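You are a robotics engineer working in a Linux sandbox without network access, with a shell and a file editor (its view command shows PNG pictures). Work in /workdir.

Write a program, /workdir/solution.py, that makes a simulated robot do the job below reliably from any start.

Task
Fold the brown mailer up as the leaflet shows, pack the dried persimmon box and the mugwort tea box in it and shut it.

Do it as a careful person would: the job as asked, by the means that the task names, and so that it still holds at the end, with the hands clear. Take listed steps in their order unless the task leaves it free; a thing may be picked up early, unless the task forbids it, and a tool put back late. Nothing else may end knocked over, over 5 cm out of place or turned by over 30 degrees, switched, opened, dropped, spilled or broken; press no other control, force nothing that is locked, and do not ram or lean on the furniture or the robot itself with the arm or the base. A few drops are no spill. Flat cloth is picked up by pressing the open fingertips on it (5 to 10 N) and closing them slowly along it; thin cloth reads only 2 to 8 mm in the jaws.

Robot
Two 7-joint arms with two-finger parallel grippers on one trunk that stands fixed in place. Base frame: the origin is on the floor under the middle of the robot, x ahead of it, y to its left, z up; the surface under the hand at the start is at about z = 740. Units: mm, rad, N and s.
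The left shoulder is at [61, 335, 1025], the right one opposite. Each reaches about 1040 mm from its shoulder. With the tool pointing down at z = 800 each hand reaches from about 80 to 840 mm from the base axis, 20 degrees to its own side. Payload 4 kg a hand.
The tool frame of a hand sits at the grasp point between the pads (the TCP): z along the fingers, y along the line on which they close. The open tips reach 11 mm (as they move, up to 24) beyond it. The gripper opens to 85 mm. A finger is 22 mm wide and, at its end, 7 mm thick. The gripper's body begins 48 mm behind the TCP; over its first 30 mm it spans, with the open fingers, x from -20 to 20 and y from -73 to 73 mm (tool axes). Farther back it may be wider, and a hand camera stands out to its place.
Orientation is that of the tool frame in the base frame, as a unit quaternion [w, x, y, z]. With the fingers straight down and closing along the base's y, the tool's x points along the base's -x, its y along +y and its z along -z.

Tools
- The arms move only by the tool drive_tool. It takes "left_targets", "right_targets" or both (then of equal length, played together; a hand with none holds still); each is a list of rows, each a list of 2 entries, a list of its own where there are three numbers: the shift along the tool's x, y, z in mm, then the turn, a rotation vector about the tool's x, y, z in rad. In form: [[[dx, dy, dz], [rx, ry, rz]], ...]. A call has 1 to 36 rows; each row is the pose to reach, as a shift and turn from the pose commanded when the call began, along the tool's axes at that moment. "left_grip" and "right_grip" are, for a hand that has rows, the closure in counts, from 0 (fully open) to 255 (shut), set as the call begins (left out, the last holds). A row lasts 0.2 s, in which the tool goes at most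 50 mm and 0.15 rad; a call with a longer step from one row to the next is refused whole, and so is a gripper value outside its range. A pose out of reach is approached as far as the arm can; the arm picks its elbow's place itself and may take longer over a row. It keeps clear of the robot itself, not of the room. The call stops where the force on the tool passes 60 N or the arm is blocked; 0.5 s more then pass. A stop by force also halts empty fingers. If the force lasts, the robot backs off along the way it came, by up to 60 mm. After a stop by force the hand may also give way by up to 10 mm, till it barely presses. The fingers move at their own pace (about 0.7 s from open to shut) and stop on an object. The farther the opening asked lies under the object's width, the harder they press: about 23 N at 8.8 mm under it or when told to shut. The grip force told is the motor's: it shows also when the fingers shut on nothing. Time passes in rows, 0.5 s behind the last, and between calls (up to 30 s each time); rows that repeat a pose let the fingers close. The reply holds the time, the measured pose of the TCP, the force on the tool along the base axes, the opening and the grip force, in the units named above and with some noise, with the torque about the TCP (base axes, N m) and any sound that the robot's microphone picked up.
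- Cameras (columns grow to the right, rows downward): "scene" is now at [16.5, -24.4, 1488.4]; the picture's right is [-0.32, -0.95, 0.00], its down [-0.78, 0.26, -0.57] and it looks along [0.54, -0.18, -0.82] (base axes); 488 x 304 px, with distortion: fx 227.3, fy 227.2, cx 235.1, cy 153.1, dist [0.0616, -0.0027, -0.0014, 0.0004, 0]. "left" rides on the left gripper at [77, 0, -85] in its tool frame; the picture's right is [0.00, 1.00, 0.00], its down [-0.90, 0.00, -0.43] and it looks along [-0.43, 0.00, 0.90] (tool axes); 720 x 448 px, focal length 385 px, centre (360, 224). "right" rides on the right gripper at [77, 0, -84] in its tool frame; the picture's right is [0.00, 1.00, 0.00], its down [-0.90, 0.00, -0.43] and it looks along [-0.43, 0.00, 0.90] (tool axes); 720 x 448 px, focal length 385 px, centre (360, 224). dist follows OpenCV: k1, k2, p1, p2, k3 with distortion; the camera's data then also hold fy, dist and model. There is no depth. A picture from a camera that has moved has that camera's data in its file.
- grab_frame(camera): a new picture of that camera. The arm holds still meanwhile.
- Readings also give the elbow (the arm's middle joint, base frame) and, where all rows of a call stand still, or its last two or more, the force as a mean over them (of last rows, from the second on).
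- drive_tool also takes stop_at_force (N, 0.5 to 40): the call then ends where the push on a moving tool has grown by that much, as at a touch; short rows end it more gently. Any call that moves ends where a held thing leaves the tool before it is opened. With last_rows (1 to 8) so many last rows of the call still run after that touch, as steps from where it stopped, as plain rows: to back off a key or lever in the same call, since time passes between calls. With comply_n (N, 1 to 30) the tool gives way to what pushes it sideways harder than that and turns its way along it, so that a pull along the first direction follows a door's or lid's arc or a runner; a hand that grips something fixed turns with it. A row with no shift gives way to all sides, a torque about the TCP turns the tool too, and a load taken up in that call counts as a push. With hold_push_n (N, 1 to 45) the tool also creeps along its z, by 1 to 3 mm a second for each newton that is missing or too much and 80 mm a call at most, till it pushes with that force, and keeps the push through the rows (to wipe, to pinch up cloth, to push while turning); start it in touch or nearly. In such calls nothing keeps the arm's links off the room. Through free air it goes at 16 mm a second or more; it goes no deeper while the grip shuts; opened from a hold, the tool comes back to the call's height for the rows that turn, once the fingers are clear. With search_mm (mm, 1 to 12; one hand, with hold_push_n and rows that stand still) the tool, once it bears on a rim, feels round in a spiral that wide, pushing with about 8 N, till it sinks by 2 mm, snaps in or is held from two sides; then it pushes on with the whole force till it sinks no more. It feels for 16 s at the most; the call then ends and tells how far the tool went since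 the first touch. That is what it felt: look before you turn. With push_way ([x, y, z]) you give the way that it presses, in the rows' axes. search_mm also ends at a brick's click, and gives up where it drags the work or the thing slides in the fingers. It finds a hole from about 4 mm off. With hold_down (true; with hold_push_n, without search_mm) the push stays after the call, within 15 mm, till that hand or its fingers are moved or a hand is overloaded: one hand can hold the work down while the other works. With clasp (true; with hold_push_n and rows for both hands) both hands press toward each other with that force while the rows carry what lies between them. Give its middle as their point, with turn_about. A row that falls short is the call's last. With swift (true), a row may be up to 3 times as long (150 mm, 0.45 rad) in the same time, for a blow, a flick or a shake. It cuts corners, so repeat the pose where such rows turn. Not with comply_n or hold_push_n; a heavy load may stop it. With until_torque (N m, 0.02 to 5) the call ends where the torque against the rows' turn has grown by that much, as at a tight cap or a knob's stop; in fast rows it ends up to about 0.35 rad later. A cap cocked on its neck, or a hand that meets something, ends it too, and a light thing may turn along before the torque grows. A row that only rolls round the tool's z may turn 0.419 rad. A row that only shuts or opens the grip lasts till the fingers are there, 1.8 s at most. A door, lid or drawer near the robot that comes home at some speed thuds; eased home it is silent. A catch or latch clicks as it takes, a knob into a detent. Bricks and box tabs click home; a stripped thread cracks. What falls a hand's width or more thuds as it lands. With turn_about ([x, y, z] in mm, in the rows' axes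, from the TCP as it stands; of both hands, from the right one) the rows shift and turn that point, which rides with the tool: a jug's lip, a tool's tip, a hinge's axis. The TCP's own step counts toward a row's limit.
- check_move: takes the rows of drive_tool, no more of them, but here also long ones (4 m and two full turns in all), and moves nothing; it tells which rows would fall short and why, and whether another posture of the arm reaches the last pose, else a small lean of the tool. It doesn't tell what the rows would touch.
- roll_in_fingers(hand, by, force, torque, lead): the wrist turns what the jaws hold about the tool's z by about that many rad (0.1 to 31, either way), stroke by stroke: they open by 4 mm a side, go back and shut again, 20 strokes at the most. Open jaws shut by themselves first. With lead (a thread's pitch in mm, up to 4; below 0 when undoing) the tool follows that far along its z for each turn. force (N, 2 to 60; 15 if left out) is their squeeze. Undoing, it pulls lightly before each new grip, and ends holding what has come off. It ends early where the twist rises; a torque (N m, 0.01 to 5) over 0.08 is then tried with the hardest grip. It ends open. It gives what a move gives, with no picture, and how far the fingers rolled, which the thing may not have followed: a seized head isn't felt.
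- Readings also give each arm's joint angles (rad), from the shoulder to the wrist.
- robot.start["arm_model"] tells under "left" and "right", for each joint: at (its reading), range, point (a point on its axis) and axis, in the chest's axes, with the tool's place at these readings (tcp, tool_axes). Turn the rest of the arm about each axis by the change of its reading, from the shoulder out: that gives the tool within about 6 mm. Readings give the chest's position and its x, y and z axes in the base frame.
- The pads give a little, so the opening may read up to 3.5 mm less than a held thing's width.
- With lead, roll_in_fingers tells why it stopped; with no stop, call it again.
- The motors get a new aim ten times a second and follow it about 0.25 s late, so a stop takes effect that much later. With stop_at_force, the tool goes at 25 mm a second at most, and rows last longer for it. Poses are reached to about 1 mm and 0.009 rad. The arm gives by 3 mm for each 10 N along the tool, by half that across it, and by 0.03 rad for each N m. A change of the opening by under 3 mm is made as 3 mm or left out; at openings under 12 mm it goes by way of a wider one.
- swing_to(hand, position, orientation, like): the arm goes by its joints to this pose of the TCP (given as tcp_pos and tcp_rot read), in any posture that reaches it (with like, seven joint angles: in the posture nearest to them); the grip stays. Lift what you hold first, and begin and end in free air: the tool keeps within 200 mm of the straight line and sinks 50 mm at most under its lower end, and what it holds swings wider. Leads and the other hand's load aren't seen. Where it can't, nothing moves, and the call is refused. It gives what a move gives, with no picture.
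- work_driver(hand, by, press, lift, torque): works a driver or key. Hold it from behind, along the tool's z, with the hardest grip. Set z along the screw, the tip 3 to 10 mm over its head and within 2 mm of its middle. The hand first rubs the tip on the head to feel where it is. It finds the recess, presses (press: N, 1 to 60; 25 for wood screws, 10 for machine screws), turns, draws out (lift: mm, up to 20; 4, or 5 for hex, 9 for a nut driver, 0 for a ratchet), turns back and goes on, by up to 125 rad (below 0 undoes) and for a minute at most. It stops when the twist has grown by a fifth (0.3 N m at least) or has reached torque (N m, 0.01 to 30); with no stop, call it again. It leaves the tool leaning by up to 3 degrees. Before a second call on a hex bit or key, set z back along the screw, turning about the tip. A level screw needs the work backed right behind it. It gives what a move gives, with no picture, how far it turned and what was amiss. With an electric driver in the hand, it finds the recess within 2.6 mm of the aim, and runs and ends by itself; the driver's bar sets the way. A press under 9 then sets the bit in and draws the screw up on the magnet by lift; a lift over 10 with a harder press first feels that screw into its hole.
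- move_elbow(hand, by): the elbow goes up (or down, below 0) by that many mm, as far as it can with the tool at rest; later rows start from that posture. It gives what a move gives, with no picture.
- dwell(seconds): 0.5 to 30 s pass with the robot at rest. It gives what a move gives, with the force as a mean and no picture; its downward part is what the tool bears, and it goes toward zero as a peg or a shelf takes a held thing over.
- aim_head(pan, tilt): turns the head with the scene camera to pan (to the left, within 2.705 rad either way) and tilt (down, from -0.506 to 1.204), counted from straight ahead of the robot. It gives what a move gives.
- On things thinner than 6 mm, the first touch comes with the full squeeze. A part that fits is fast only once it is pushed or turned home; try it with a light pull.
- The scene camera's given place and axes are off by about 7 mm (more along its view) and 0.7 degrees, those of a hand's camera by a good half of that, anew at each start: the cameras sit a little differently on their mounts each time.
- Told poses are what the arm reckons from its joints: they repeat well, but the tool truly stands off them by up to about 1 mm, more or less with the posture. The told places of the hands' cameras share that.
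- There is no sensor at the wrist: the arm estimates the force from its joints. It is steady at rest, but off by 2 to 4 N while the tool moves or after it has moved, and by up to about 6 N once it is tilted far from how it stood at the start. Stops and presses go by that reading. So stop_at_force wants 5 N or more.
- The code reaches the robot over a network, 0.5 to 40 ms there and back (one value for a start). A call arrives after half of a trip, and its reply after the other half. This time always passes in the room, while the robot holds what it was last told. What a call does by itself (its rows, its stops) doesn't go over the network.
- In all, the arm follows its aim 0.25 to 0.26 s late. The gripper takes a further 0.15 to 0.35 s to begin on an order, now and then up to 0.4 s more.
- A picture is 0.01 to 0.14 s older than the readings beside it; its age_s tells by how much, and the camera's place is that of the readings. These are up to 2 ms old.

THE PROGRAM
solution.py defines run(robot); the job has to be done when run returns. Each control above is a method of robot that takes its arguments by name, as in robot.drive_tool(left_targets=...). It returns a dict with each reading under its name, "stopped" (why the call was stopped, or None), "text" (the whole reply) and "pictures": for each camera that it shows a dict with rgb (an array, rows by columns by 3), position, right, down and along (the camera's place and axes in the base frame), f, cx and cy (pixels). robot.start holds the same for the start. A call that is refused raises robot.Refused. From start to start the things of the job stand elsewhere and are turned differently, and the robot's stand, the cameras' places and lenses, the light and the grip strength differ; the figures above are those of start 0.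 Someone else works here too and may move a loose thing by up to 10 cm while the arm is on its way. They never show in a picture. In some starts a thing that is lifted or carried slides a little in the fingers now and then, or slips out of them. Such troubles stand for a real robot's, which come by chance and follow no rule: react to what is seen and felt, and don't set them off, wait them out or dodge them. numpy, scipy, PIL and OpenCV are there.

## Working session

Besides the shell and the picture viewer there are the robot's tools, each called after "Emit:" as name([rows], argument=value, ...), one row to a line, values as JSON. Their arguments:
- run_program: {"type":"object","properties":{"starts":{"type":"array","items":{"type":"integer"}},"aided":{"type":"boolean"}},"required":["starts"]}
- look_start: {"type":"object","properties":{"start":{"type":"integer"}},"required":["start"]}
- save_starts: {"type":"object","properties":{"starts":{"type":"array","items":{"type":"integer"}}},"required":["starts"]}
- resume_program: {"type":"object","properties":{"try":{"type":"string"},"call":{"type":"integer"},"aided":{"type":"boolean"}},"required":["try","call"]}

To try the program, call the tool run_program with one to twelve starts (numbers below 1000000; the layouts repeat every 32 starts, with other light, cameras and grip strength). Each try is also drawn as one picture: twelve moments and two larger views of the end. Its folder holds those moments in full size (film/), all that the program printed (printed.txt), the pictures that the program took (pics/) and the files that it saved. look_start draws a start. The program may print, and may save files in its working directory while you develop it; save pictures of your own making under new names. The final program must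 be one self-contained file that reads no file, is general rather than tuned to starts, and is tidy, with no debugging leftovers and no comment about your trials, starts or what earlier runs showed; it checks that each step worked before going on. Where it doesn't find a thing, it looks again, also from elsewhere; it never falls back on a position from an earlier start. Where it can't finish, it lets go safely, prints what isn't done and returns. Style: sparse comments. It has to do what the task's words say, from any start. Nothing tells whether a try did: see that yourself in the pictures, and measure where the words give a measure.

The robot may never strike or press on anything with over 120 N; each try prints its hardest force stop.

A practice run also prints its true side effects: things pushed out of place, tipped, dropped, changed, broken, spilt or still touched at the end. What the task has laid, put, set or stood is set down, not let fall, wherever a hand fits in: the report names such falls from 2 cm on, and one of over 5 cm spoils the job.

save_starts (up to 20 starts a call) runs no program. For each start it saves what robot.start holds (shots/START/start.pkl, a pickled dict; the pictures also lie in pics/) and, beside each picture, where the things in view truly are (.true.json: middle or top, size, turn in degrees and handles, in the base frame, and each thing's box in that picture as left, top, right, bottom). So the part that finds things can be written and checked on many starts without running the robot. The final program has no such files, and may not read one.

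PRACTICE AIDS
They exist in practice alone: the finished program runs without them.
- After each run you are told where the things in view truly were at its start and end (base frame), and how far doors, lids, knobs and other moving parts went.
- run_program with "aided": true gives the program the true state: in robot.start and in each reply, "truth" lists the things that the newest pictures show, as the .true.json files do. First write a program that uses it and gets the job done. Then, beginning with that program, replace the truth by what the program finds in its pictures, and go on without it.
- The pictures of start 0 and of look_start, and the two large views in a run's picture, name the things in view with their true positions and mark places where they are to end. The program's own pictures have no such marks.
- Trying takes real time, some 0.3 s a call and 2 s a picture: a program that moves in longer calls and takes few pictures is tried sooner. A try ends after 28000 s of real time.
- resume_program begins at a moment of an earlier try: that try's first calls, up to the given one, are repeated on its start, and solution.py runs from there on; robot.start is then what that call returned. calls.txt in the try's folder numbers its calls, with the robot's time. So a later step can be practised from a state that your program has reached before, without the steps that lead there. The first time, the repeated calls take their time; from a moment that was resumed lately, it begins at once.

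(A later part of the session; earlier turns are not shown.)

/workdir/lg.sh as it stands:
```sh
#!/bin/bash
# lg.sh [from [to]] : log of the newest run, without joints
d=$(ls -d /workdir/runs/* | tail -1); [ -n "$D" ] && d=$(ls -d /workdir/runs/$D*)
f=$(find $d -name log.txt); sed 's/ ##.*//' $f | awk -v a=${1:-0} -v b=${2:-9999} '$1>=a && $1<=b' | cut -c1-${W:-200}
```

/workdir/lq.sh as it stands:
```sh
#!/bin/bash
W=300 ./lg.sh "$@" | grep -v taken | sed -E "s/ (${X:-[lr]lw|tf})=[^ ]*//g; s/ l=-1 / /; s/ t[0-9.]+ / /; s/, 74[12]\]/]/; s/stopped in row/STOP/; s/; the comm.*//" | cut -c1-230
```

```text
truly, parts that move: brown mailer left front ear turns from 90 (shut) to 0 (open) degrees: -0 at the start, -0 to 155.5 on the way, 89.5 at the end; brown mailer right inner wall turns from 90 (shut) to 0 (open) degrees: 0 at the start, 0 to 108.8 on the way, 88.7 at the end; brown mailer right wall top turns from 90 (shut) to 0 (open) degrees: 0 at the start, 0 to 98.9 on the way, 90.7 at the end; brown mailer front wall turns from 90 (shut) to 0 (open) degrees: 0 at the start, 0 to 130.9 on the way, 89.6 at the end; brown mailer right outer wall turns from 90 (shut) to 0 (open) degrees: -0 at the start, -0.1 to 90.4 on the way, 89.6 at the end; brown mailer left outer wall turns from 90 (shut) to 0 (open) degrees: -0 at the start, -0.1 to 90.4 on the way, 89.6 at the end; brown mailer left wall top turns from 90 (shut) to 0 (open) degrees: 0 at the start, 0 to 94.3 on the way, 88.3 at the end; brown mailer right back ear turns from 90 (shut) to 0 (open) degrees: 0 at the start, -0.1 to 154.4 on the way, 89.5 at the end
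['c', 'f']
dropped dried persimmon box c
220 pack the dried persimmon box FAILED own drop
231 pack the dried persimmon box NOT DONE
dropped mugwort tea box f
275 pack the mugwort tea box FAILED own drop
287 pack the mugwort tea box NOT DONE
314 pack the mugwort tea box FAILED the mugwort tea box is nowhere to be seen
322 pack the mugwort tea box NOT DONE
349 pack the mugwort tea box FAILED the mugwort tea box is nowhere to be seen
357 pack the mugwort tea box NOT DONE
384 pack the mugwort tea box FAILED the mugwort tea box is nowhere to be seen
Gave up, since the mugwort tea box is nowhere to be seen. Not done: pack the mugwort tea box; fold the tuck flap; fold the right wing; fold the left wing; shut the lid; press the lid home

start 58: the program ran to its end; ended at 848 s after 351 calls; force stops 0; side effects: none; picture: runs/067_start58/film.png
truly, at the start (base frame, mm): brown mailer middle [600.0, -165.0, 741.0], turned -87.0 degrees; dried persimmon box middle [730.0, 228.0, 750.0], turned -90.0 degrees; brown mailer inside top [604.0, -164.0, 743.0], turned -87.0 degrees; mugwort tea box middle [730.0, -425.0, 749.0], turned -90.0 degrees
truly, at the end (base frame, mm): brown mailer middle [573.0, -21.0, 741.0], turned -88.0 degrees; brown mailer left wall top middle [569.0, 74.0, 804.0], turned to 91.3 degrees (shut 90.0, open 0.0); brown mailer right wall top middle [578.0, -116.0, 804.0], turned to 90.8 degrees (shut 90.0, open 0.0); brown mailer left outer wall middle [569.0, 78.0, 773.0], turned to 89.6 degrees (shut 90.0, open 0.0); brown mailer right outer wall middle [578.0, -119.0, 773.0], turned to 89.6 degrees (shut 90.0, open 0.0); brown mailer left lid wing middle [570.0, 64.0, 781.0], turned to 94.4 degrees (shut 90.0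, open 0.0); brown mailer right lid wing middle [577.0, -106.0, 781.0], turned to 94.6 degrees (shut 90.0, open 0.0); brown mailer left inner wall middle [570.0, 71.0, 773.0], turned to 88.0 degrees (shut 90.0, open 0.0); brown mailer right inner wall middle [577.0, -112.0, 773.0], turned to 88.6 degrees (shut 90.0, open 0.0); brown mailer lid middle [574.0, -21.0, 804.0], turned to 89.6 degrees (shut 90.0, open 0.0); brown mailer tuck flap middle [517.0, -23.0, 776.0], turned to 90.1 degrees (shut 90.0, open 0.0); brown mailer front wall middle [514.0, -23.0, 773.0], turned to 89.4 degrees (shut 90.0, open 0.0); brown mailer back wall middle [632.0, -18.0, 773.0], turned to 90.8 degrees (shut 90.0, open 0.0)
truly, parts that move: brown mailer right inner wall turns from 90 (shut) to 0 (open) degrees: 0 at the start, 0 to 110.3 on the way, 88.6 at the end; brown mailer right wall top turns from 90 (shut) to 0 (open) degrees: 0 at the start, 0 to 99.2 on the way, 90.8 at the end; brown mailer right outer wall turns from 90 (shut) to 0 (open) degrees: -0 at the start, -0.1 to 90.4 on the way, 89.6 at the end; brown mailer right back ear turns from 90 (shut) to 0 (open) degrees: 0 at the start, -4.2 to 155.2 on the way, 89.5 at the end; brown mailer right front ear turns from 90 (shut) to 0 (open) degrees: -0 at the start, -0 to 158.2 on the way, 89.5 at the end; brown mailer right lid wing turns from 90 (shut) to 0 (open) degrees: 0 at the start, -28.9 to 165.8 on the way, 94.6 at the end; brown mailer back wall turns from 90 (shut) to 0 (open) degrees: -0 at the start, -0 to 136.7 on the way, 90.8 at the end; brown mailer front wall turns from 90 (shut) to 0 (open) degrees: 0 at the start, 0 to 132 on the way, 89.4 at the end
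['far', 'far']
The mailer is folded up, packed and shut.

start 59: the program ran to its end; ended at 875 s after 360 calls; force stops 1, the hardest at 60 N; side effects: mugwort tea box was let fall 3 cm into its place; picture: runs/067_start59/film.png
truly, at the start (base frame, mm): brown mailer middle [607.0, -15.0, 741.0], turned -99.0 degrees; dried persimmon box middle [703.0, 323.0, 750.0], turned -90.0 degrees; brown mailer inside top [611.0, -16.0, 743.0], turned -99.0 degrees; mugwort tea box middle [730.0, -375.0, 749.0], turned -90.0 degrees; brown mailer right front ear middle [501.0, -121.0, 741.0], turned to -0.0 degrees (shut 90.0, open 0.0); brown mailer right inner wall middle [577.0, -212.0, 741.0], turned to 0.0 degrees (shut 90.0, open 0.0); brown mailer right wall top middle [582.0, -178.0, 741.0], turned to 0.0 degrees (shut 90.0, open 0.0); brown mailer right outer wall middle [587.0, -143.0, 741.0], turned to -0.0 degrees (shut 90.0, open 0.0); brown mailer front wall middle [518.0, -1.0, 741.0], turned to 0.0 degrees (shut 90.0, open 0.0); brown mailer right back ear middle [677.0, -148.0, 741.0], turned to 0.0 degrees (shut 90.0, open 0.0)
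truly, at the end (base frame, mm): brown mailer middle [575.0, -1.0, 741.0], turned -86.0 degrees; brown mailer left wall top middle [567.0, 94.0, 805.0], turned to 89.7 degrees (shut 90.0, open 0.0); brown mailer right wall top middle [582.0, -96.0, 805.0], turned to 90.3 degrees (shut 90.0, open 0.0); brown mailer left outer wall middle [567.0, 97.0, 773.0], turned to 89.6 degrees (shut 90.0, open 0.0); brown mailer left lid wing middle [569.0, 85.0, 779.0], turned to 93.6 degrees (shut 90.0, open 0.0); brown mailer left inner wall middle [568.0, 90.0, 774.0], turned to 89.6 degrees (shut 90.0, open 0.0); brown mailer right outer wall middle [583.0, -99.0, 773.0], turned to 89.6 degrees (shut 90.0, open 0.0); brown mailer right lid wing middle [582.0, -88.0, 779.0], turned to 89.1 degrees (shut 90.0, open 0.0); brown mailer right inner wall middle [582.0, -92.0, 773.0], turned to 89.1 degrees (shut 90.0, open 0.0); brown mailer lid middle [575.0, -1.0, 802.0], turned to 91.2 degrees (shut 90.0, open 0.0); brown mailer front wall middle [516.0, -5.0, 773.0], turned to 89.3 degrees (shut 90.0, open 0.0); brown mailer tuck flap middle [519.0, -5.0, 772.0], turned to 88.4 degrees (shut 90.0, open 0.0); brown mailer back wall middle [633.0, 4.0, 773.0], turned to 91.1 degrees (shut 90.0, open 0.0)
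truly, parts that move: brown mailer right front ear turns from 90 (shut) to 0 (open) degrees: -0 at the start, -0 to 155.3 on the way, 89.5 at the end; brown mailer right inner wall turns from 90 (shut) to 0 (open) degrees: 0 at the start, 0 to 107.3 on the way, 89.1 at the end; brown mailer right wall top turns from 90 (shut) to 0 (open) degrees: 0 at the start, 0 to 98.9 on the way, 90.3 at the end; brown mailer right outer wall turns from 90 (shut) to 0 (open) degrees: -0 at the start, -0.1 to 90.4 on the way, 89.6 at the end; brown mailer front wall turns from 90 (shut) to 0 (open) degrees: 0 at the start, 0 to 129.9 on the way, 89.3 at the end; brown mailer right back ear turns from 90 (shut) to 0 (open) degrees: 0 at the start, -0.1 to 155 on the way, 89.5 at the end; brown mailer right lid wing turns from 90 (shut) to 0 (open) degrees: 0 at the start, -27.5 to 165.5 on the way, 89.1 at the end; brown mailer back wall turns from 90 (shut) to 0 (open) degrees: -0 at the start, -0 to 133.5 on the way, 91.1 at the end
['far', 'g']
dropped mugwort tea box g
269 pack the mugwort tea box FAILED own drop
The mailer is folded up, packed and shut.

start 60: the program ran to its end; ended at 883 s after 359 calls; force stops 0; side effects: mugwort tea box was let fall 4 cm into its place; picture: runs/067_start60/film.png
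truly, at the start (base frame, mm): brown mailer middle [545.0, -153.0, 741.0], turned -102.0 degrees; dried persimmon box middle [680.0, 245.0, 750.0], turned -90.0 degrees; brown mailer inside top [548.0, -154.0, 743.0], turned -102.0 degrees; mugwort tea box middle [680.0, -425.0, 749.0], turned -90.0 degrees; brown mailer right inner wall middle [502.0, -348.0, 741.0], turned to 0.0 degrees (shut 90.0, open 0.0); brown mailer right wall top middle [509.0, -314.0, 741.0], turned to 0.0 degrees (shut 90.0, open 0.0); brown mailer right outer wall middle [517.0, -280.0, 741.0], turned to -0.0 degrees (shut 90.0, open 0.0); brown mailer right back ear middle [606.0, -291.0, 741.0], turned to 0.0 degrees (shut 90.0, open 0.0); brown mailer left inner wall middle [587.0, 41.0, 741.0], turned to 0.0 degrees (shut 90.0, open 0.0); brown mailer left wall top middle [580.0, 8.0, 741.0], turned to 0.0 degrees (shut 90.0, open 0.0); brown mailer right front ear middle [431.0, -252.0, 741.0], turned to -0.0 degrees (shut 90.0, open 0.0); brown mailer left front ear middle [484.0, -16.0, 741.0], turned to -0.0 degrees (shut 90.0, open 0.0); brown mailer left outer wall middle [573.0, -26.0, 741.0], turned to -0.0 degrees (shut 90.0, open 0.0); brown mailer right lid wing middle [697.0, -300.0, 741.0], turned to 0.0 degrees (shut 90.0, open 0.0); brown mailer back wall middle [633.0, -173.0, 741.0], turned to -0.0 degrees (shut 90.0, open 0.0); brown mailer left back ear middle [658.0, -54.0, 741.0], turned to 0.0 degrees (shut 90.0, open 0.0)
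truly, at the end (base frame, mm): brown mailer left wall top middle [515.0, 95.0, 805.0], turned to 89.7 degrees (shut 90.0, open 0.0); brown mailer right wall top middle [527.0, -95.0, 805.0], turned to 89.7 degrees (shut 90.0, open 0.0); brown mailer left outer wall middle [515.0, 98.0, 773.0], turned to 89.6 degrees (shut 90.0, open 0.0); brown mailer right outer wall middle [528.0, -99.0, 773.0], turned to 89.6 degrees (shut 90.0, open 0.0); brown mailer left lid wing middle [516.0, 84.0, 781.0], turned to 95.3 degrees (shut 90.0, open 0.0); brown mailer right lid wing middle [527.0, -85.0, 781.0], turned to 94.9 degrees (shut 90.0, open 0.0); brown mailer left inner wall middle [516.0, 91.0, 774.0], turned to 89.7 degrees (shut 90.0, open 0.0); brown mailer right inner wall middle [527.0, -91.0, 774.0], turned to 89.6 degrees (shut 90.0, open 0.0); brown mailer lid middle [522.0, 0.0, 804.0], turned to 89.5 degrees (shut 90.0, open 0.0); brown mailer tuck flap middle [465.0, -4.0, 776.0], turned to 90.1 degrees (shut 90.0, open 0.0); brown mailer front wall middle [462.0, -4.0, 773.0], turned to 89.4 degrees (shut 90.0, open 0.0); brown mailer back wall middle [580.0, 3.0, 773.0], turned to 90.8 degrees (shut 90.0, open 0.0)
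truly, parts that move: brown mailer right inner wall turns from 90 (shut) to 0 (open) degrees: 0 at the start, 0 to 109.8 on the way, 89.6 at the end; brown mailer right wall top turns from 90 (shut) to 0 (open) degrees: 0 at the start, -0.1 to 98.9 on the way, 89.7 at the end; brown mailer right outer wall turns from 90 (shut) to 0 (open) degrees: -0 at the start, -0.1 to 90.4 on the way, 89.6 at the end; brown mailer right back ear turns from 90 (shut) to 0 (open) degrees: 0 at the start, -3 to 156 on the way, 89.5 at the end; brown mailer left inner wall turns from 90 (shut) to 0 (open) degrees: 0 at the start, 0 to 109.3 on the way, 89.7 at the end; brown mailer left wall top turns from 90 (shut) to 0 (open) degrees: 0 at the start, -0.1 to 98.7 on the way, 89.7 at the end; brown mailer right front ear turns from 90 (shut) to 0 (open) degrees: -0 at the start, -0 to 156 on the way, 89.5 at the end; brown mailer left front ear turns from 90 (shut) to 0 (open) degrees: -0 at the start, -0 to 155.2 on the way, 89.5 at the end
['d', 'h']
dropped dried persimmon box d
213 pack the dried persimmon box FAILED own drop
224 pack the dried persimmon box NOT DONE
dropped mugwort tea box h
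268 pack the mugwort tea box FAILED own drop
The mailer is folded up, packed and shut.

start 61: the program ran to its end; ended at 826 s after 333 calls; force stops 0; side effects: parcel persimmons was dropped, not set down; dried persimmon box was let fall 7 cm into its place; picture: runs/067_start61/film.png
truly, at the start (base frame, mm): brown mailer middle [594.0, -39.0, 741.0], turned -69.0 degrees; dried persimmon box middle [641.0, 375.0, 750.0], turned -89.0 degrees; brown mailer inside top [598.0, -38.0, 743.0], turned -69.0 degrees; mugwort tea box middle [680.0, -325.0, 749.0], turned -90.0 degrees; brown mailer right front ear middle [555.0, -184.0, 741.0], turned to -0.0 degrees (shut 90.0, open 0.0); brown mailer left inner wall middle [523.0, 147.0, 741.0], turned to 0.0 degrees (shut 90.0, open 0.0); brown mailer left wall top middle [535.0, 115.0, 741.0], turned to 0.0 degrees (shut 90.0, open 0.0); brown mailer left outer wall middle [547.0, 82.0, 741.0], turned to -0.0 degrees (shut 90.0, open 0.0); brown mailer right wall top middle [654.0, -193.0, 741.0], turned to 0.0 degrees (shut 90.0, open 0.0); brown mailer front wall middle [510.0, -72.0, 741.0], turned to 0.0 degrees (shut 90.0, open 0.0); brown mailer right outer wall middle [641.0, -161.0, 741.0], turned to -0.0 degrees (shut 90.0, open 0.0); brown mailer right inner wall middle [666.0, -225.0, 741.0], turned to 0.0 degrees (shut 90.0, open 0.0); brown mailer left back ear middle [634.0, 106.0, 741.0], turned to 0.0 degrees (shut 90.0, open 0.0); brown mailer left front ear middle [467.0, 42.0, 741.0], turned to -0.0 degrees (shut 90.0, open 0.0); brown mailer left lid wing middle [723.0, 129.0, 741.0], turned to 0.0 degrees (shut 90.0, open 0.0); brown mailer right back ear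 middle [721.0, -120.0, 741.0], turned to 0.0 degrees (shut 90.0, open 0.0)
truly, at the end (base frame, mm): brown mailer left wall top middle [519.0, 93.0, 804.0], turned to 91.4 degrees (shut 90.0, open 0.0); brown mailer right wall top middle [526.0, -97.0, 804.0], turned to 90.9 degrees (shut 90.0, open 0.0); brown mailer left outer wall middle [518.0, 96.0, 773.0], turned to 89.6 degrees (shut 90.0, open 0.0); brown mailer right outer wall middle [526.0, -101.0, 773.0], turned to 89.6 degrees (shut 90.0, open 0.0); brown mailer left lid wing middle [519.0, 83.0, 781.0], turned to 94.0 degrees (shut 90.0, open 0.0); brown mailer right lid wing middle [526.0, -87.0, 781.0], turned to 94.5 degrees (shut 90.0, open 0.0); brown mailer left inner wall middle [519.0, 89.0, 773.0], turned to 87.9 degrees (shut 90.0, open 0.0); brown mailer right inner wall middle [526.0, -94.0, 773.0], turned to 88.4 degrees (shut 90.0, open 0.0); brown mailer lid middle [523.0, -2.0, 804.0], turned to 89.8 degrees (shut 90.0, open 0.0); brown mailer tuck flap middle [466.0, -4.0, 775.0], turned to 89.8 degrees (shut 90.0, open 0.0); brown mailer front wall middle [463.0, -4.0, 773.0], turned to 89.4 degrees (shut 90.0, open 0.0); brown mailer back wall middle [581.0, 0.0, 773.0], turned to 90.9 degrees (shut 90.0, open 0.0)
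truly, parts that move: brown mailer right front ear turns from 90 (shut) to 0 (open) degrees: -0 at the start, -0 to 156.4 on the way, 89.5 at the end; brown mailer left inner wall turns from 90 (shut) to 0 (open) degrees: 0 at the start, 0 to 109.6 on the way, 87.9 at the end; brown mailer left wall top turns from 90 (shut) to 0 (open) degrees: 0 at the start, -0.1 to 98.7 on the way, 91.4 at the end; brown mailer left outer wall turns from 90 (shut) to 0 (open) degrees: -0 at the start, -0.1 to 90.4 on the way, 89.6 at the end; brown mailer right wall top turns from 90 (shut) to 0 (open) degrees: 0 at the start, 0 to 99 on the way, 90.9 at the end; brown mailer front wall turns from 90 (shut) to 0 (open) degrees: 0 at the start, 0 to 131.7 on the way, 89.4 at the end; brown mailer right outer wall turns from 90 (shut) to 0 (open) degrees: -0 at the start, -0.1 to 90.4 on the way, 89.6 at the end; brown mailer right inner wall turns from 90 (shut) to 0 (open) degrees: 0 at the start, 0 to 109.1 on the way, 88.4 at the end
['h', 'far']
dropped dried persimmon box h
213 pack the dried persimmon box FAILED own drop
The mailer is folded up, packed and shut.

start 62: the program ran to its end; ended at 878 s after 354 calls; force stops 0; side effects: none; picture: runs/067_start62/film.png
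truly, at the start (base frame, mm): brown mailer middle [568.0, -63.0, 741.0], turned -68.0 degrees; dried persimmon box middle [648.0, 320.0, 750.0], turned -93.0 degrees; brown mailer inside top [572.0, -62.0, 743.0], turned -68.0 degrees; mugwort tea box middle [676.0, -355.0, 749.0], turned -86.0 degrees; brown mailer right front ear middle [531.0, -209.0, 741.0], turned to -0.0 degrees (shut 90.0, open 0.0); brown mailer right wall top middle [630.0, -216.0, 741.0], turned to 0.0 degrees (shut 90.0, open 0.0); brown mailer right outer wall middle [617.0, -184.0, 741.0], turned to -0.0 degrees (shut 90.0, open 0.0); brown mailer front wall middle [485.0, -97.0, 741.0], turned to 0.0 degrees (shut 90.0, open 0.0); brown mailer right inner wall middle [643.0, -248.0, 741.0], turned to 0.0 degrees (shut 90.0, open 0.0); brown mailer left inner wall middle [493.0, 121.0, 741.0], turned to 0.0 degrees (shut 90.0, open 0.0); brown mailer left wall top middle [506.0, 89.0, 741.0], turned to 0.0 degrees (shut 90.0, open 0.0); brown mailer left outer wall middle [519.0, 57.0, 741.0], turned to -0.0 degrees (shut 90.0, open 0.0); brown mailer left front ear middle [440.0, 15.0, 741.0], turned to -0.0 degrees (shut 90.0, open 0.0); brown mailer left back ear middle [605.0, 82.0, 741.0], turned to 0.0 degrees (shut 90.0, open 0.0); brown mailer right back ear middle [697.0, -142.0, 741.0], turned to 0.0 degrees (shut 90.0, open 0.0); brown mailer back wall middle [652.0, -29.0, 741.0], turned to -0.0 degrees (shut 90.0, open 0.0)
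truly, at the end (base frame, mm): brown mailer middle [519.0, -3.0, 741.0], turned -86.0 degrees; brown mailer left wall top middle [512.0, 92.0, 805.0], turned to 90.2 degrees (shut 90.0, open 0.0); brown mailer right wall top middle [526.0, -98.0, 804.0], turned to 90.7 degrees (shut 90.0, open 0.0); brown mailer left outer wall middle [512.0, 95.0, 773.0], turned to 89.6 degrees (shut 90.0, open 0.0); brown mailer right outer wall middle [526.0, -101.0, 773.0], turned to 89.6 degrees (shut 90.0, open 0.0); brown mailer left lid wing middle [513.0, 82.0, 780.0], turned to 95.2 degrees (shut 90.0, open 0.0); brown mailer right lid wing middle [526.0, -88.0, 780.0], turned to 95.5 degrees (shut 90.0, open 0.0); brown mailer left inner wall middle [512.0, 88.0, 773.0], turned to 89.1 degrees (shut 90.0, open 0.0); brown mailer right inner wall middle [526.0, -94.0, 773.0], turned to 88.7 degrees (shut 90.0, open 0.0); brown mailer lid middle [520.0, -3.0, 804.0], turned to 90.1 degrees (shut 90.0, open 0.0); brown mailer tuck flap middle [463.0, -7.0, 775.0], turned to 89.5 degrees (shut 90.0, open 0.0); brown mailer front wall middle [460.0, -7.0, 773.0], turned to 89.4 degrees (shut 90.0, open 0.0); brown mailer back wall middle [577.0, 1.0, 773.0], turned to 90.8 degrees (shut 90.0, open 0.0)
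truly, parts that move: brown mailer right front ear turns from 90 (shut) to 0 (open) degrees: -0 at the start, -0 to 156.3 on the way, 89.5 at the end; brown mailer right wall top turns from 90 (shut) to 0 (open) degrees: 0 at the start, -0.6 to 99.1 on the way, 90.7 at the end; brown mailer right outer wall turns from 90 (shut) to 0 (open) degrees: -0 at the start, -0.1 to 90.4 on the way, 89.6 at the end; brown mailer front wall turns from 90 (shut) to 0 (open) degrees: 0 at the start, 0 to 128.2 on the way, 89.4 at the end; brown mailer right inner wall turns from 90 (shut) to 0 (open) degrees: 0 at the start, 0 to 109.3 on the way, 88.7 at the end; brown mailer left inner wall turns from 90 (shut) to 0 (open) degrees: 0 at the start, 0 to 109.5 on the way, 89.1 at the end; brown mailer left wall top turns from 90 (shut) to 0 (open) degrees: 0 at the start, -0.2 to 96.8 on the way, 90.2 at the end; brown mailer left outer wall turns from 90 (shut) to 0 (open) degrees: -0 at the start, -0.1 to 90.5 on the way, 89.6 at the end
['far', 'c']
dropped mugwort tea box c
249 pack the mugwort tea box FAILED own drop
260 pack the mugwort tea box NOT DONE
The mailer is folded up, packed and shut.

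start 63: the program ran to its end; ended at 745 s after 336 calls; force stops 0; side effects: dried persimmon box was let fall 3 cm into its place; picture: runs/067_start63/film.png
truly, at the start (base frame, mm): brown mailer middle [612.0, -33.0, 741.0], turned -111.0 degrees; dried persimmon box middle [680.0, 295.0, 750.0], turned -90.0 degrees; brown mailer inside top [616.0, -34.0, 743.0], turned -111.0 degrees; mugwort tea box middle [680.0, -375.0, 749.0], turned -90.0 degrees; brown mailer right inner wall middle [540.0, -218.0, 741.0], turned to 0.0 degrees (shut 90.0, open 0.0); brown mailer right wall top middle [553.0, -186.0, 741.0], turned to 0.0 degrees (shut 90.0, open 0.0); brown mailer right outer wall middle [565.0, -154.0, 741.0], turned to -0.0 degrees (shut 90.0, open 0.0); brown mailer right front ear middle [485.0, -113.0, 741.0], turned to -0.0 degrees (shut 90.0, open 0.0); brown mailer left front ear middle [573.0, 113.0, 741.0], turned to -0.0 degrees (shut 90.0, open 0.0); brown mailer right back ear middle [652.0, -178.0, 741.0], turned to 0.0 degrees (shut 90.0, open 0.0); brown mailer left wall top middle [672.0, 121.0, 741.0], turned to 0.0 degrees (shut 90.0, open 0.0); brown mailer left outer wall middle [659.0, 88.0, 741.0], turned to -0.0 degrees (shut 90.0, open 0.0); brown mailer left inner wall middle [684.0, 153.0, 741.0], turned to 0.0 degrees (shut 90.0, open 0.0); brown mailer front wall middle [528.0, 0.0, 741.0], turned to 0.0 degrees (shut 90.0, open 0.0); brown mailer right lid wing middle [740.0, -201.0, 741.0], turned to 0.0 degrees (shut 90.0, open 0.0); brown mailer back wall middle [697.0, -66.0, 741.0], turned to -0.0 degrees (shut 90.0, open 0.0)
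truly, at the end (base frame, mm): brown mailer middle [523.0, -4.0, 741.0], turned -90.0 degrees; dried persimmon box middle [513.0, 45.0, 786.0], turned -90.0 degrees; brown mailer inside top [527.0, -4.0, 743.0], turned -90.0 degrees; mugwort tea box middle [680.0, -375.0, 749.0], turned -90.0 degrees; brown mailer right lid wing middle [588.0, -114.0, 862.0], turned to 2.3 degrees (shut 90.0, open 0.0); brown mailer left lid wing middle [590.0, 107.0, 862.0], turned to 0.1 degrees (shut 90.0, open 0.0); brown mailer right wall top middle [523.0, -99.0, 805.0], turned to 88.2 degrees (shut 90.0, open 0.0); brown mailer left wall top middle [524.0, 92.0, 804.0], turned to 93.1 degrees (shut 90.0, open 0.0); brown mailer right outer wall middle [523.0, -102.0, 773.0], turned to 89.6 degrees (shut 90.0, open 0.0); brown mailer left outer wall middle [524.0, 95.0, 773.0], turned to 89.6 degrees (shut 90.0, open 0.0); brown mailer right inner wall middle [523.0, -95.0, 774.0], turned to 91.1 degrees (shut 90.0, open 0.0); brown mailer tuck flap middle [600.0, -4.0, 946.0], turned to 0.1 degrees (shut 90.0, open 0.0); brown mailer lid middle [590.0, -4.0, 862.0], turned to -6.3 degrees (shut 90.0, open 0.0); brown mailer back wall middle [583.0, -4.0, 773.0], turned to 89.6 degrees (shut 90.0, open 0.0); brown mailer front wall middle [464.0, -3.0, 773.0], turned to 89.6 degrees (shut 90.0, open 0.0)
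truly, parts that move: brown mailer right inner wall turns from 90 (shut) to 0 (open) degrees: 0 at the start, 0 to 109.5 on the way, 91.1 at the end; brown mailer right wall top turns from 90 (shut) to 0 (open) degrees: 0 at the start, -0.1 to 99 on the way, 88.2 at the end; brown mailer right outer wall turns from 90 (shut) to 0 (open) degrees: -0 at the start, -0.1 to 90.4 on the way, 89.6 at the end; brown mailer right front ear turns from 90 (shut) to 0 (open) degrees: -0 at the start, -0 to 156.1 on the way, 89.5 at the end; brown mailer left front ear turns from 90 (shut) to 0 (open) degrees: -0 at the start, -0 to 159.2 on the way, 89.5 at the end; brown mailer right back ear turns from 90 (shut) to 0 (open) degrees: 0 at the start, -2.9 to 157.3 on the way, 89.5 at the end; brown mailer left wall top turns from 90 (shut) to 0 (open) degrees: 0 at the start, 0 to 99.2 on the way, 93.1 at the end; brown mailer left outer wall turns from 90 (shut) to 0 (open) degrees: -0 at the start, -0.1 to 90.4 on the way, 89.6 at the end
['g', 'b']
dropped dried persimmon box g
222 pack the dried persimmon box FAILED own drop
233 pack the dried persimmon box NOT DONE
260 pack the dried persimmon box FAILED the dried persimmon box is nowhere to be seen
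268 pack the dried persimmon box NOT DONE
295 pack the dried persimmon box FAILED the dried persimmon box is nowhere to be seen
303 pack the dried persimmon box NOT DONE
330 pack the dried persimmon box FAILED the dried persimmon box is nowhere to be seen
Gave up, since the dried persimmon box is nowhere to be seen. Not done: pack the dried persimmon box; pack the mugwort tea box; fold the tuck flap; fold the right wing; fold the left wing; shut the lid; press the lid home

start 64: the program ran to its end; ended at 976 s after 418 calls; force stops 0; side effects: parcel persimmons was dropped, not set down; dried persimmon box was let fall 6 cm into its place; picture: runs/067_start64/film.png
truly, at the start (base frame, mm): brown mailer middle [563.0, -145.0, 741.0], turned -92.0 degrees; dried persimmon box middle [677.0, 229.0, 750.0], turned -89.0 degrees; brown mailer inside top [567.0, -145.0, 743.0], turned -92.0 degrees; mugwort tea box middle [677.0, -423.0, 749.0], turned -91.0 degrees; brown mailer left inner wall middle [569.0, 54.0, 741.0], turned to 0.0 degrees (shut 90.0, open 0.0); brown mailer left wall top middle [568.0, 20.0, 741.0], turned to 0.0 degrees (shut 90.0, open 0.0); brown mailer left outer wall middle [567.0, -15.0, 741.0], turned to -0.0 degrees (shut 90.0, open 0.0); brown mailer left front ear middle [477.0, -21.0, 741.0], turned to -0.0 degrees (shut 90.0, open 0.0); brown mailer right inner wall middle [557.0, -344.0, 741.0], turned to 0.0 degrees (shut 90.0, open 0.0); brown mailer right wall top middle [558.0, -310.0, 741.0], turned to 0.0 degrees (shut 90.0, open 0.0); brown mailer left back ear middle [656.0, -26.0, 741.0], turned to 0.0 degrees (shut 90.0, open 0.0); brown mailer right outer wall middle [559.0, -275.0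, 741.0], turned to -0.0 degrees (shut 90.0, open 0.0); brown mailer right front ear middle [470.0, -263.0, 741.0], turned to -0.0 degrees (shut 90.0, open 0.0); brown mailer right back ear middle [649.0, -269.0, 741.0], turned to 0.0 degrees (shut 90.0, open 0.0); brown mailer left lid wing middle [746.0, -40.0, 741.0], turned to 0.0 degrees (shut 90.0, open 0.0); brown mailer front wall middle [473.0, -142.0, 741.0], turned to 0.0 degrees (shut 90.0, open 0.0)
truly, at the end (base frame, mm): brown mailer right wall top middle [525.0, -101.0, 805.0], turned to 89.1 degrees (shut 90.0, open 0.0); brown mailer left wall top middle [514.0, 89.0, 805.0], turned to 90.3 degrees (shut 90.0, open 0.0); brown mailer right outer wall middle [526.0, -104.0, 773.0], turned to 89.6 degrees (shut 90.0, open 0.0); brown mailer left outer wall middle [514.0, 93.0, 773.0], turned to 89.6 degrees (shut 90.0, open 0.0); brown mailer right lid wing middle [525.0, -90.0, 781.0], turned to 95.3 degrees (shut 90.0, open 0.0); brown mailer left lid wing middle [515.0, 79.0, 781.0], turned to 95.2 degrees (shut 90.0, open 0.0); brown mailer right inner wall middle [525.0, -97.0, 774.0], turned to 90.3 degrees (shut 90.0, open 0.0); brown mailer left inner wall middle [514.0, 86.0, 773.0], turned to 89.0 degrees (shut 90.0, open 0.0); brown mailer lid middle [520.0, -6.0, 804.0], turned to 89.6 degrees (shut 90.0, open 0.0); brown mailer tuck flap middle [463.0, -9.0, 776.0], turned to 90.0 degrees (shut 90.0, open 0.0); brown mailer front wall middle [460.0, -9.0, 773.0], turned to 89.4 degrees (shut 90.0, open 0.0); brown mailer back wall middle [578.0, -2.0, 773.0], turned to 90.8 degrees (shut 90.0, open 0.0)
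truly, parts that move: brown mailer left inner wall turns from 90 (shut) to 0 (open) degrees: 0 at the start, 0 to 108.5 on the way, 89 at the end; brown mailer left wall top turns from 90 (shut) to 0 (open) degrees: 0 at the start, -0.2 to 98.9 on the way, 90.3 at the end; brown mailer left outer wall turns from 90 (shut) to 0 (open) degrees: -0 at the start, -0.1 to 90.4 on the way, 89.6 at the end; brown mailer left front ear turns from 90 (shut) to 0 (open) degrees: -0 at the start, -0 to 155.7 on the way, 89.5 at the end; brown mailer right inner wall turns from 90 (shut) to 0 (open) degrees: 0 at the start, 0 to 109.1 on the way, 90.3 at the end; brown mailer right wall top turns from 90 (shut) to 0 (open) degrees: 0 at the start, -0.1 to 99.4 on the way, 89.1 at the end; brown mailer left back ear turns from 90 (shut) to 0 (open) degrees: 0 at the start, -2.9 to 149.4 on the way, 89.5 at the end; brown mailer right outer wall turns from 90 (shut) to 0 (open) degrees: -0 at the start, -0.1 to 90.4 on the way, 89.6 at the end
['e', 'a']
dropped dried persimmon box e
215 pack the dried persimmon box FAILED own drop
226 pack the dried persimmon box NOT DONE
254 pack the dried persimmon box FAILED the dried persimmon box cannot be got at
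265 pack the dried persimmon box NOT DONE
283 pack the dried persimmon box FAILED a move was stopped (stopped in row 17 (left hand): the held thing left the tool; the commanded pose is now the measured one)
dropped mugwort tea box a
313 pack the mugwort tea box FAILED own drop
324 pack the mugwort tea box NOT DONE
The mailer is folded up, packed and shut.

start 66: the program ran to its end; ended at 720 s after 336 calls; force stops 0; side effects: none; picture: runs/067_start66/film.png
truly, at the start (base frame, mm): brown mailer middle [534.0, -104.0, 741.0], turned -72.0 degrees; dried persimmon box middle [680.0, 245.0, 750.0], turned -90.0 degrees; brown mailer inside top [537.0, -103.0, 743.0], turned -72.0 degrees; mugwort tea box middle [680.0, -425.0, 749.0], turned -90.0 degrees; brown mailer left inner wall middle [471.0, 85.0, 741.0], turned to 0.0 degrees (shut 90.0, open 0.0); brown mailer left wall top middle [482.0, 53.0, 741.0], turned to 0.0 degrees (shut 90.0, open 0.0); brown mailer left back ear middle [580.0, 39.0, 741.0], turned to 0.0 degrees (shut 90.0, open 0.0); brown mailer left outer wall middle [493.0, 19.0, 741.0], turned to -0.0 degrees (shut 90.0, open 0.0); brown mailer left lid wing middle [670.0, 57.0, 741.0], turned to 0.0 degrees (shut 90.0, open 0.0); brown mailer left front ear middle [411.0, -17.0, 741.0], turned to -0.0 degrees (shut 90.0, open 0.0); brown mailer right front ear middle [487.0, -247.0, 741.0], turned to -0.0 degrees (shut 90.0, open 0.0); brown mailer back wall middle [620.0, -75.0, 741.0], turned to -0.0 degrees (shut 90.0, open 0.0); brown mailer right inner wall middle [596.0, -293.0, 741.0], turned to 0.0 degrees (shut 90.0, open 0.0); brown mailer right wall top middle [586.0, -260.0, 741.0], turned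 to 0.0 degrees (shut 90.0, open 0.0); brown mailer lid middle [704.0, -47.0, 741.0], turned to -0.0 degrees (shut 90.0, open 0.0); brown mailer right outer wall middle [575.0, -227.0, 741.0], turned to -0.0 degrees (shut 90.0, open 0.0)
truly, at the end (base frame, mm): brown mailer middle [515.0, -4.0, 741.0], turned -89.0 degrees; dried persimmon box middle [502.0, 30.0, 782.0], turned -89.0 degrees; brown mailer inside top [519.0, -4.0, 743.0], turned -89.0 degrees; mugwort tea box middle [680.0, -425.0, 749.0], turned -90.0 degrees; brown mailer left lid wing middle [569.0, 107.0, 863.0], turned to 0.1 degrees (shut 90.0, open 0.0); brown mailer right lid wing middle [573.0, -113.0, 862.0], turned to 2.4 degrees (shut 90.0, open 0.0); brown mailer right wall top middle [517.0, -100.0, 805.0], turned to 89.2 degrees (shut 90.0, open 0.0); brown mailer left wall top middle [513.0, 91.0, 804.0], turned to 92.1 degrees (shut 90.0, open 0.0); brown mailer right back ear middle [550.0, -99.0, 772.0], turned to 89.5 degrees (shut 90.0, open 0.0); brown mailer right outer wall middle [517.0, -103.0, 773.0], turned to 89.6 degrees (shut 90.0, open 0.0); brown mailer left outer wall middle [513.0, 94.0, 773.0], turned to 89.6 degrees (shut 90.0, open 0.0); brown mailer right inner wall middle [517.0, -96.0, 774.0], turned to 90.2 degrees (shut 90.0, open 0.0); brown mailer left inner wall middle [513.0, 87.0, 773.0], turned to 87.3 degrees (shut 90.0, open 0.0); brown mailer tuck flap middle [567.0, -3.0, 947.0], turned to -0.7 degrees (shut 90.0, open 0.0); brown mailer right front ear middle [485.0, -100.0, 772.0], turned to 89.5 degrees (shut 90.0, open 0.0); brown mailer lid middle [572.0, -3.0, 862.0], turned to 4.0 degrees (shut 90.0, open 0.0)
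truly, parts that move: brown mailer left inner wall turns from 90 (shut) to 0 (open) degrees: 0 at the start, 0 to 109.2 on the way, 87.3 at the end; brown mailer left wall top turns from 90 (shut) to 0 (open) degrees: 0 at the start, -0.1 to 98.9 on the way, 92.1 at the end; brown mailer left back ear turns from 90 (shut) to 0 (open) degrees: 0 at the start, -1.5 to 149.9 on the way, 89.5 at the end; brown mailer left outer wall turns from 90 (shut) to 0 (open) degrees: -0 at the start, -0.1 to 90.4 on the way, 89.6 at the end; brown mailer left lid wing turns from 90 (shut) to 0 (open) degrees: 0 at the start, 0 to 0.1 on the way, 0.1 at the end; brown mailer left front ear turns from 90 (shut) to 0 (open) degrees: -0 at the start, -0 to 158.9 on the way, 89.5 at the end; brown mailer right front ear turns from 90 (shut) to 0 (open) degrees: -0 at the start, -0 to 159.6 on the way, 89.5 at the end; brown mailer back wall turns from 90 (shut) to 0 (open) degrees: -0 at the start, -0 to 134.8 on the way, 89.3 at the end
['f', 'a']
dropped dried persimmon box f
207 pack the dried persimmon box FAILED own drop
219 pack the dried persimmon box NOT DONE
247 pack the dried persimmon box FAILED the dried persimmon box cannot be got at
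258 pack the dried persimmon box NOT DONE
286 pack the dried persimmon box FAILED the dried persimmon box cannot be got at
297 pack the dried persimmon box NOT DONE
327 pack the dried persimmon box FAILED the dried persimmon box cannot be got at
Gave up, since the dried persimmon box cannot be got at. Not done: pack the dried persimmon box; pack the mugwort tea box; fold the tuck flap; fold the right wing; fold the left wing; shut the lid; press the lid home

start 70: the program ran to its end; ended at 904 s after 362 calls; force stops 0; side effects: none; picture: runs/067_start70/film.png
truly, at the start (base frame, mm): brown mailer middle [598.0, -187.0, 741.0], turned -99.0 degrees; dried persimmon box middle [730.0, 195.0, 750.0], turned -90.0 degrees; brown mailer inside top [602.0, -187.0, 743.0], turned -99.0 degrees; mugwort tea box middle [730.0, -475.0, 749.0], turned -90.0 degrees; brown mailer left front ear middle [529.0, -53.0, 741.0], turned to -0.0 degrees (shut 90.0, open 0.0); brown mailer right front ear middle [491.0, -292.0, 741.0], turned to -0.0 degrees (shut 90.0, open 0.0); brown mailer front wall middle [509.0, -172.0, 741.0], turned to 0.0 degrees (shut 90.0, open 0.0); brown mailer right wall top middle [572.0, -349.0, 741.0], turned to 0.0 degrees (shut 90.0, open 0.0); brown mailer right inner wall middle [567.0, -383.0, 741.0], turned to 0.0 degrees (shut 90.0, open 0.0); brown mailer right outer wall middle [578.0, -315.0, 741.0], turned to -0.0 degrees (shut 90.0, open 0.0); brown mailer left wall top middle [624.0, -24.0, 741.0], turned to 0.0 degrees (shut 90.0, open 0.0); brown mailer left inner wall middle [629.0, 10.0, 741.0], turned to 0.0 degrees (shut 90.0, open 0.0); brown mailer left outer wall middle [618.0, -58.0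, 741.0], turned to -0.0 degrees (shut 90.0, open 0.0); brown mailer right back ear middle [667.0, -320.0, 741.0], turned to 0.0 degrees (shut 90.0, open 0.0); brown mailer left back ear middle [705.0, -81.0, 741.0], turned to 0.0 degrees (shut 90.0, open 0.0)
truly, at the end (base frame, mm): brown mailer middle [573.0, -48.0, 741.0], turned -87.0 degrees; brown mailer left wall top middle [568.0, 47.0, 805.0], turned to 89.4 degrees (shut 90.0, open 0.0); brown mailer right wall top middle [579.0, -143.0, 804.0], turned to 90.8 degrees (shut 90.0, open 0.0); brown mailer left outer wall middle [568.0, 51.0, 773.0], turned to 89.6 degrees (shut 90.0, open 0.0); brown mailer right outer wall middle [579.0, -146.0, 773.0], turned to 89.6 degrees (shut 90.0, open 0.0); brown mailer left lid wing middle [569.0, 37.0, 780.0], turned to 94.9 degrees (shut 90.0, open 0.0); brown mailer right lid wing middle [578.0, -133.0, 780.0], turned to 94.3 degrees (shut 90.0, open 0.0); brown mailer left inner wall middle [568.0, 43.0, 774.0], turned to 90.0 degrees (shut 90.0, open 0.0); brown mailer right inner wall middle [578.0, -139.0, 773.0], turned to 88.5 degrees (shut 90.0, open 0.0); brown mailer lid middle [574.0, -48.0, 804.0], turned to 90.1 degrees (shut 90.0, open 0.0); brown mailer tuck flap middle [517.0, -51.0, 775.0], turned to 89.5 degrees (shut 90.0, open 0.0); brown mailer front wall middle [514.0, -51.0, 773.0], turned to 89.4 degrees (shut 90.0, open 0.0); brown mailer back wall middle [632.0, -44.0, 773.0], turned to 90.8 degrees (shut 90.0, open 0.0)
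truly, parts that move: brown mailer left front ear turns from 90 (shut) to 0 (open) degrees: -0 at the start, -0 to 152.9 on the way, 89.5 at the end; brown mailer right front ear turns from 90 (shut) to 0 (open) degrees: -0 at the start, -0 to 156.6 on the way, 89.5 at the end; brown mailer front wall turns from 90 (shut) to 0 (open) degrees: 0 at the start, 0 to 129.3 on the way, 89.4 at the end; brown mailer right wall top turns from 90 (shut) to 0 (open) degrees: 0 at the start, 0 to 99 on the way, 90.8 at the end; brown mailer right inner wall turns from 90 (shut) to 0 (open) degrees: 0 at the start, 0 to 108.7 on the way, 88.5 at the end; brown mailer right outer wall turns from 90 (shut) to 0 (open) degrees: -0 at the start, -0.1 to 90.4 on the way, 89.6 at the end; brown mailer left wall top turns from 90 (shut) to 0 (open) degrees: 0 at the start, -0.1 to 94.2 on the way, 89.4 at the end; brown mailer left inner wall turns from 90 (shut) to 0 (open) degrees: 0 at the start, 0 to 110.2 on the way, 90 at the end
['c', 'far']
dropped dried persimmon box c
217 pack the dried persimmon box FAILED own drop
228 pack the dried persimmon box NOT DONE
The mailer is folded up, packed and shut.
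```

```bash
cd /workdir && grep -n "force" runs/067_start59/log.txt | cut -c1-260; D=067_start59 X='[lr][fb]e|[lr][oi]w|[lr]wt' ./lq.sh 262 345 | grep -E '>>|STOP|bear|shut_lid' | cut -c1-190; echo; D=067_start64 X='[a-z]+' ./lq.sh 213 296 | grep -E '>>|pack:' | cut -c1-190
```

```text
404:344 bear_on_lid:1142 t808.5 L[-52.9 22.0 137.4] F[0 -3 1] o48/0 R[-25.8 -52.7 66.8] F[0 0 1] o0/11 bw=91 fw=89 lfe=90 lwt=90 l=91 rbe=90 rfe=90 riw=89 rlw=88 row=90 rwt=91 tf=89 M[575, -1, 741] 4 0 stops so far: 1, the hardest at 60 N / stopped (right hand
262 >> spot mugwort [729.9, -374.3, 179.8] True true [730.0, -375.0, 749.0] -90.0 tilt 0
269 >> DROPPED g
269 >> FAILED own drop
280 >> track True err[2.2, -0.3, -0.5] 
280 >> spot mugwort [561.6, -24.0, -2.9] True true [564.0, -55.0, 795.0] -86.0 tilt 29
280 >> STEP 14 fold the tuck flap
288 >> track True err[2.1, 0.3, -0.4] 
298 >> track True err[0.9, 0.6, 0.2] ba=92 tu=83
298 >> STEP 15 fold the right wing
308 >> track True err[0.5, 0.2, 0.3] Rw=96
308 >> STEP 16 fold the left wing
319 >> track True err[1.5, 0.3, 0.1] 
329 >> track True err[1.5, 0.8, 0.2] Lw=96
329 >> STEP 17 shut the lid
330 shut_lid:1123 L[50.1 23.1 226.0] F[-1 -2 1] o60/0 bw=90 fw=90 llw=94 rlw=94 tf=79 M[567, -2] 5 0 
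331 shut_lid:1124 L[58.2 22.9 194.7] F[0 -3 2] o60/0 bw=90 fw=90 llw=94 rlw=94 tf=79 M[567, -2] 5 0 
332 shut_lid:1125 L[59.6 21.6 162.1] F[-2 -4 3] o60/1 bw=90 fw=90 llw=94 rlw=94 tf=119 M[567, -2] 5 0 
333 shut_lid:1126 L[41.7 22.0 161.0] F[-1 -3 1] o30/1 bw=90 fw=90 llw=94 l=2 rlw=94 tf=120 M[567, -2] 5 0 
334 shut_lid:1127 L[7.3 21.5 144.0] F[0 -2 3] o33/5 bw=91 fw=90 llw=94 l=22 rlw=94 tf=118 M[567, -2] 5 0 
335 shut_lid:1129 R[-28.1 -96.2 52.9] F[1 -1 -1] o32/0 bw=91 fw=90 llw=94 l=22 rlw=94 tf=120 M[567, -2] 5 0 
336 shut_lid:1130 R[-65.0 -199.3 140.6] F[0 1 0] o32/0 bw=91 fw=90 llw=94 l=22 rlw=94 tf=120 M[567, -2] 5 0 
337 shut_lid:1131 R[-30.1 -205.1 195.0] F[0 0 1] o0/17 bw=91 fw=90 llw=94 l=22 rlw=94 tf=120 M[567, -2] 5 0 
338 shut_lid:1132 R[-14.7 -200.3 149.6] F[0 0 0] o0/17 bw=91 fw=90 llw=94 l=22 rlw=94 tf=120 M[567, -2] 5 0 
339 shut_lid:1133 L[-28.4 21.9 81.5] F[0 -2 3] o37/2 bw=91 fw=90 llw=94 l=70 rlw=92 tf=109 M[574, -1] 5 0 
340 shut_lid:1134 R[-20.0 -52.3 101.0] F[1 1 0] o0/17 fw=90 llw=94 l=70 rlw=92 tf=109 M[574, -2] 5 0 
341 shut_lid:1135 L[-52.6 21.9 137.8] F[0 -3 1] o48/0 bw=91 fw=90 llw=94 l=69 rlw=92 tf=104 M[575, -1] 5 0 
342 shut_lid:1136 R[-24.3 -52.3 85.0] F[-4 -3 24] o0/11 bw=91 fw=90 llw=94 l=79 rlw=88 tf=99 M[575, -1] 5 0 
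343 bear_on_lid:1141 R[-24.5 -52.1 82.9] F[-9 -6 38] o0/11 bw=91 fw=90 llw=94 l=80 rlw=88 tf=98 M[575, -1] 5 0 
344 bear_on_lid:1142 L[-52.9 22.0 137.4] F[0 -3 1] o48/0 R[-25.8 -52.7 66.8] F[0 0 1] o0/11 bw=91 fw=89 l=91 rlw=88 tf=89 M[575, -1] 4 0 stops so far: 1, the hardest at 60 N / stopped (right
345 bear_on_lid:1143 R[-25.5 -52.9 90.7] F[0 0 0] o0/17 bw=91 fw=89 l=91 rlw=89 tf=88 M[575, -1] 4 0 stops so far: 1, the hardest at 60 N

213 pack:1056 L[-8.0 134.5 87.7] F[1 0 0] o61/0 M[517, -20] 4 0 
214 pack:1056 L[-8.0 134.5 87.6] F[1 0 0] o61/0 R[-25.4 -97.0 52.5] F[1 1 1] o10/37 M[517, -20] 4 0 
215 pack:1056 L[-8.1 134.5 82.2] F[1 -1 1] o0/27 M[517, -20] 4 0 
215 >> DROPPED e
215 >> FAILED own drop
226 >> track True err[-0.3, 2.5, 0.0] 
226 >> spot dried p [460.9, 160.1, 94.5] False true [498.0, 122.0, 784.0] -86.0 tilt 37
226 >> NOT DONE
226 >> STEP 12 pack the dried persimmon box
234 >> track True err[-0.1, 2.1, 0.2] 
236 >> spot dried p [475.7, 117.9, 162.6] False true [498.0, 130.0, 783.0] -86.0 tilt 35
238 >> spot dried p [503.6, 127.3, 11.8] False true [498.0, 131.0, 783.0] -86.0 tilt 35
240 >> spot dried p [499.3, 126.3, 7.1] True true [498.0, 131.0, 783.0] -86.0 tilt 35
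242 >> spot dried p [489.7, 113.5, -3.2] False true [498.0, 131.0, 782.0] -86.0 tilt 35
244 >> spot dried p [501.3, 127.7, 9.6] False true [498.0, 132.0, 782.0] -86.0 tilt 35
246 >> spot dried p [499.9, 127.7, 7.3] True true [498.0, 132.0, 782.0] -86.0 tilt 35
248 >> spot dried p [490.0, 114.3, -3.2] False true [498.0, 132.0, 782.0] -86.0 tilt 35
250 >> spot dried p [501.6, 128.6, 9.7] False true [498.0, 132.0, 782.0] -86.0 tilt 34
252 >> spot dried p [499.9, 128.0, 7.4] True true [498.0, 132.0, 782.0] -86.0 tilt 34
254 >> spot dried p [489.9, 113.2, -3.1] False true [498.0, 133.0, 782.0] -86.0 tilt 34
254 >> FAILED the dried persimmon box cannot be got at
265 >> track True err[-0.3, 2.8, 0.3] 
265 >> spot dried p [462.0, 160.4, 94.5] False true [498.0, 134.0, 782.0] -86.0 tilt 34
265 >> NOT DONE
265 >> STEP 12 pack the dried persimmon box
273 >> track True err[0.0, 1.1, -0.1] 
275 >> spot dried p [493.7, 127.1, 0.6] True true [497.0, 141.0, 781.0] -85.0 tilt 33
277 >> spot dried p [495.4, 148.0, 4.6] True true [497.0, 147.0, 750.0] -85.0 tilt 0
279 >> spot dried p [495.3, 147.9, 4.6] True true [497.0, 147.0, 750.0] -85.0 tilt 0
280 pack:1049 L[-9.3 162.0 15.1] F[1 -1 -1] o76/0 M[517, -14] 5 0 
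281 pack:1051 L[-9.4 162.1 9.4] F[1 -1 0] o55/37 M[517, -14] 5 0 
282 pack:1054 L[-9.4 161.9 24.9] F[1 -2 -1] o55/37 M[517, -14] 5 0 
283 pack:1056 L[2.1 9.7 43.7] F[0 1 -1] o0/2 M[517, -14] 5 0 STOP 17 (left hand): the held thing left the tool
283 >> FAILED a move was stopped (STOP 17 (left hand): the held thing left the tool
294 >> track True err[-0.4, 2.6, 0.1] 
294 >> spot dried p [513.3, 0.6, 2.1] True true [515.0, -4.0, 753.0] -88.0 tilt 0
294 >> STEP 13 pack the mugwort tea box
```

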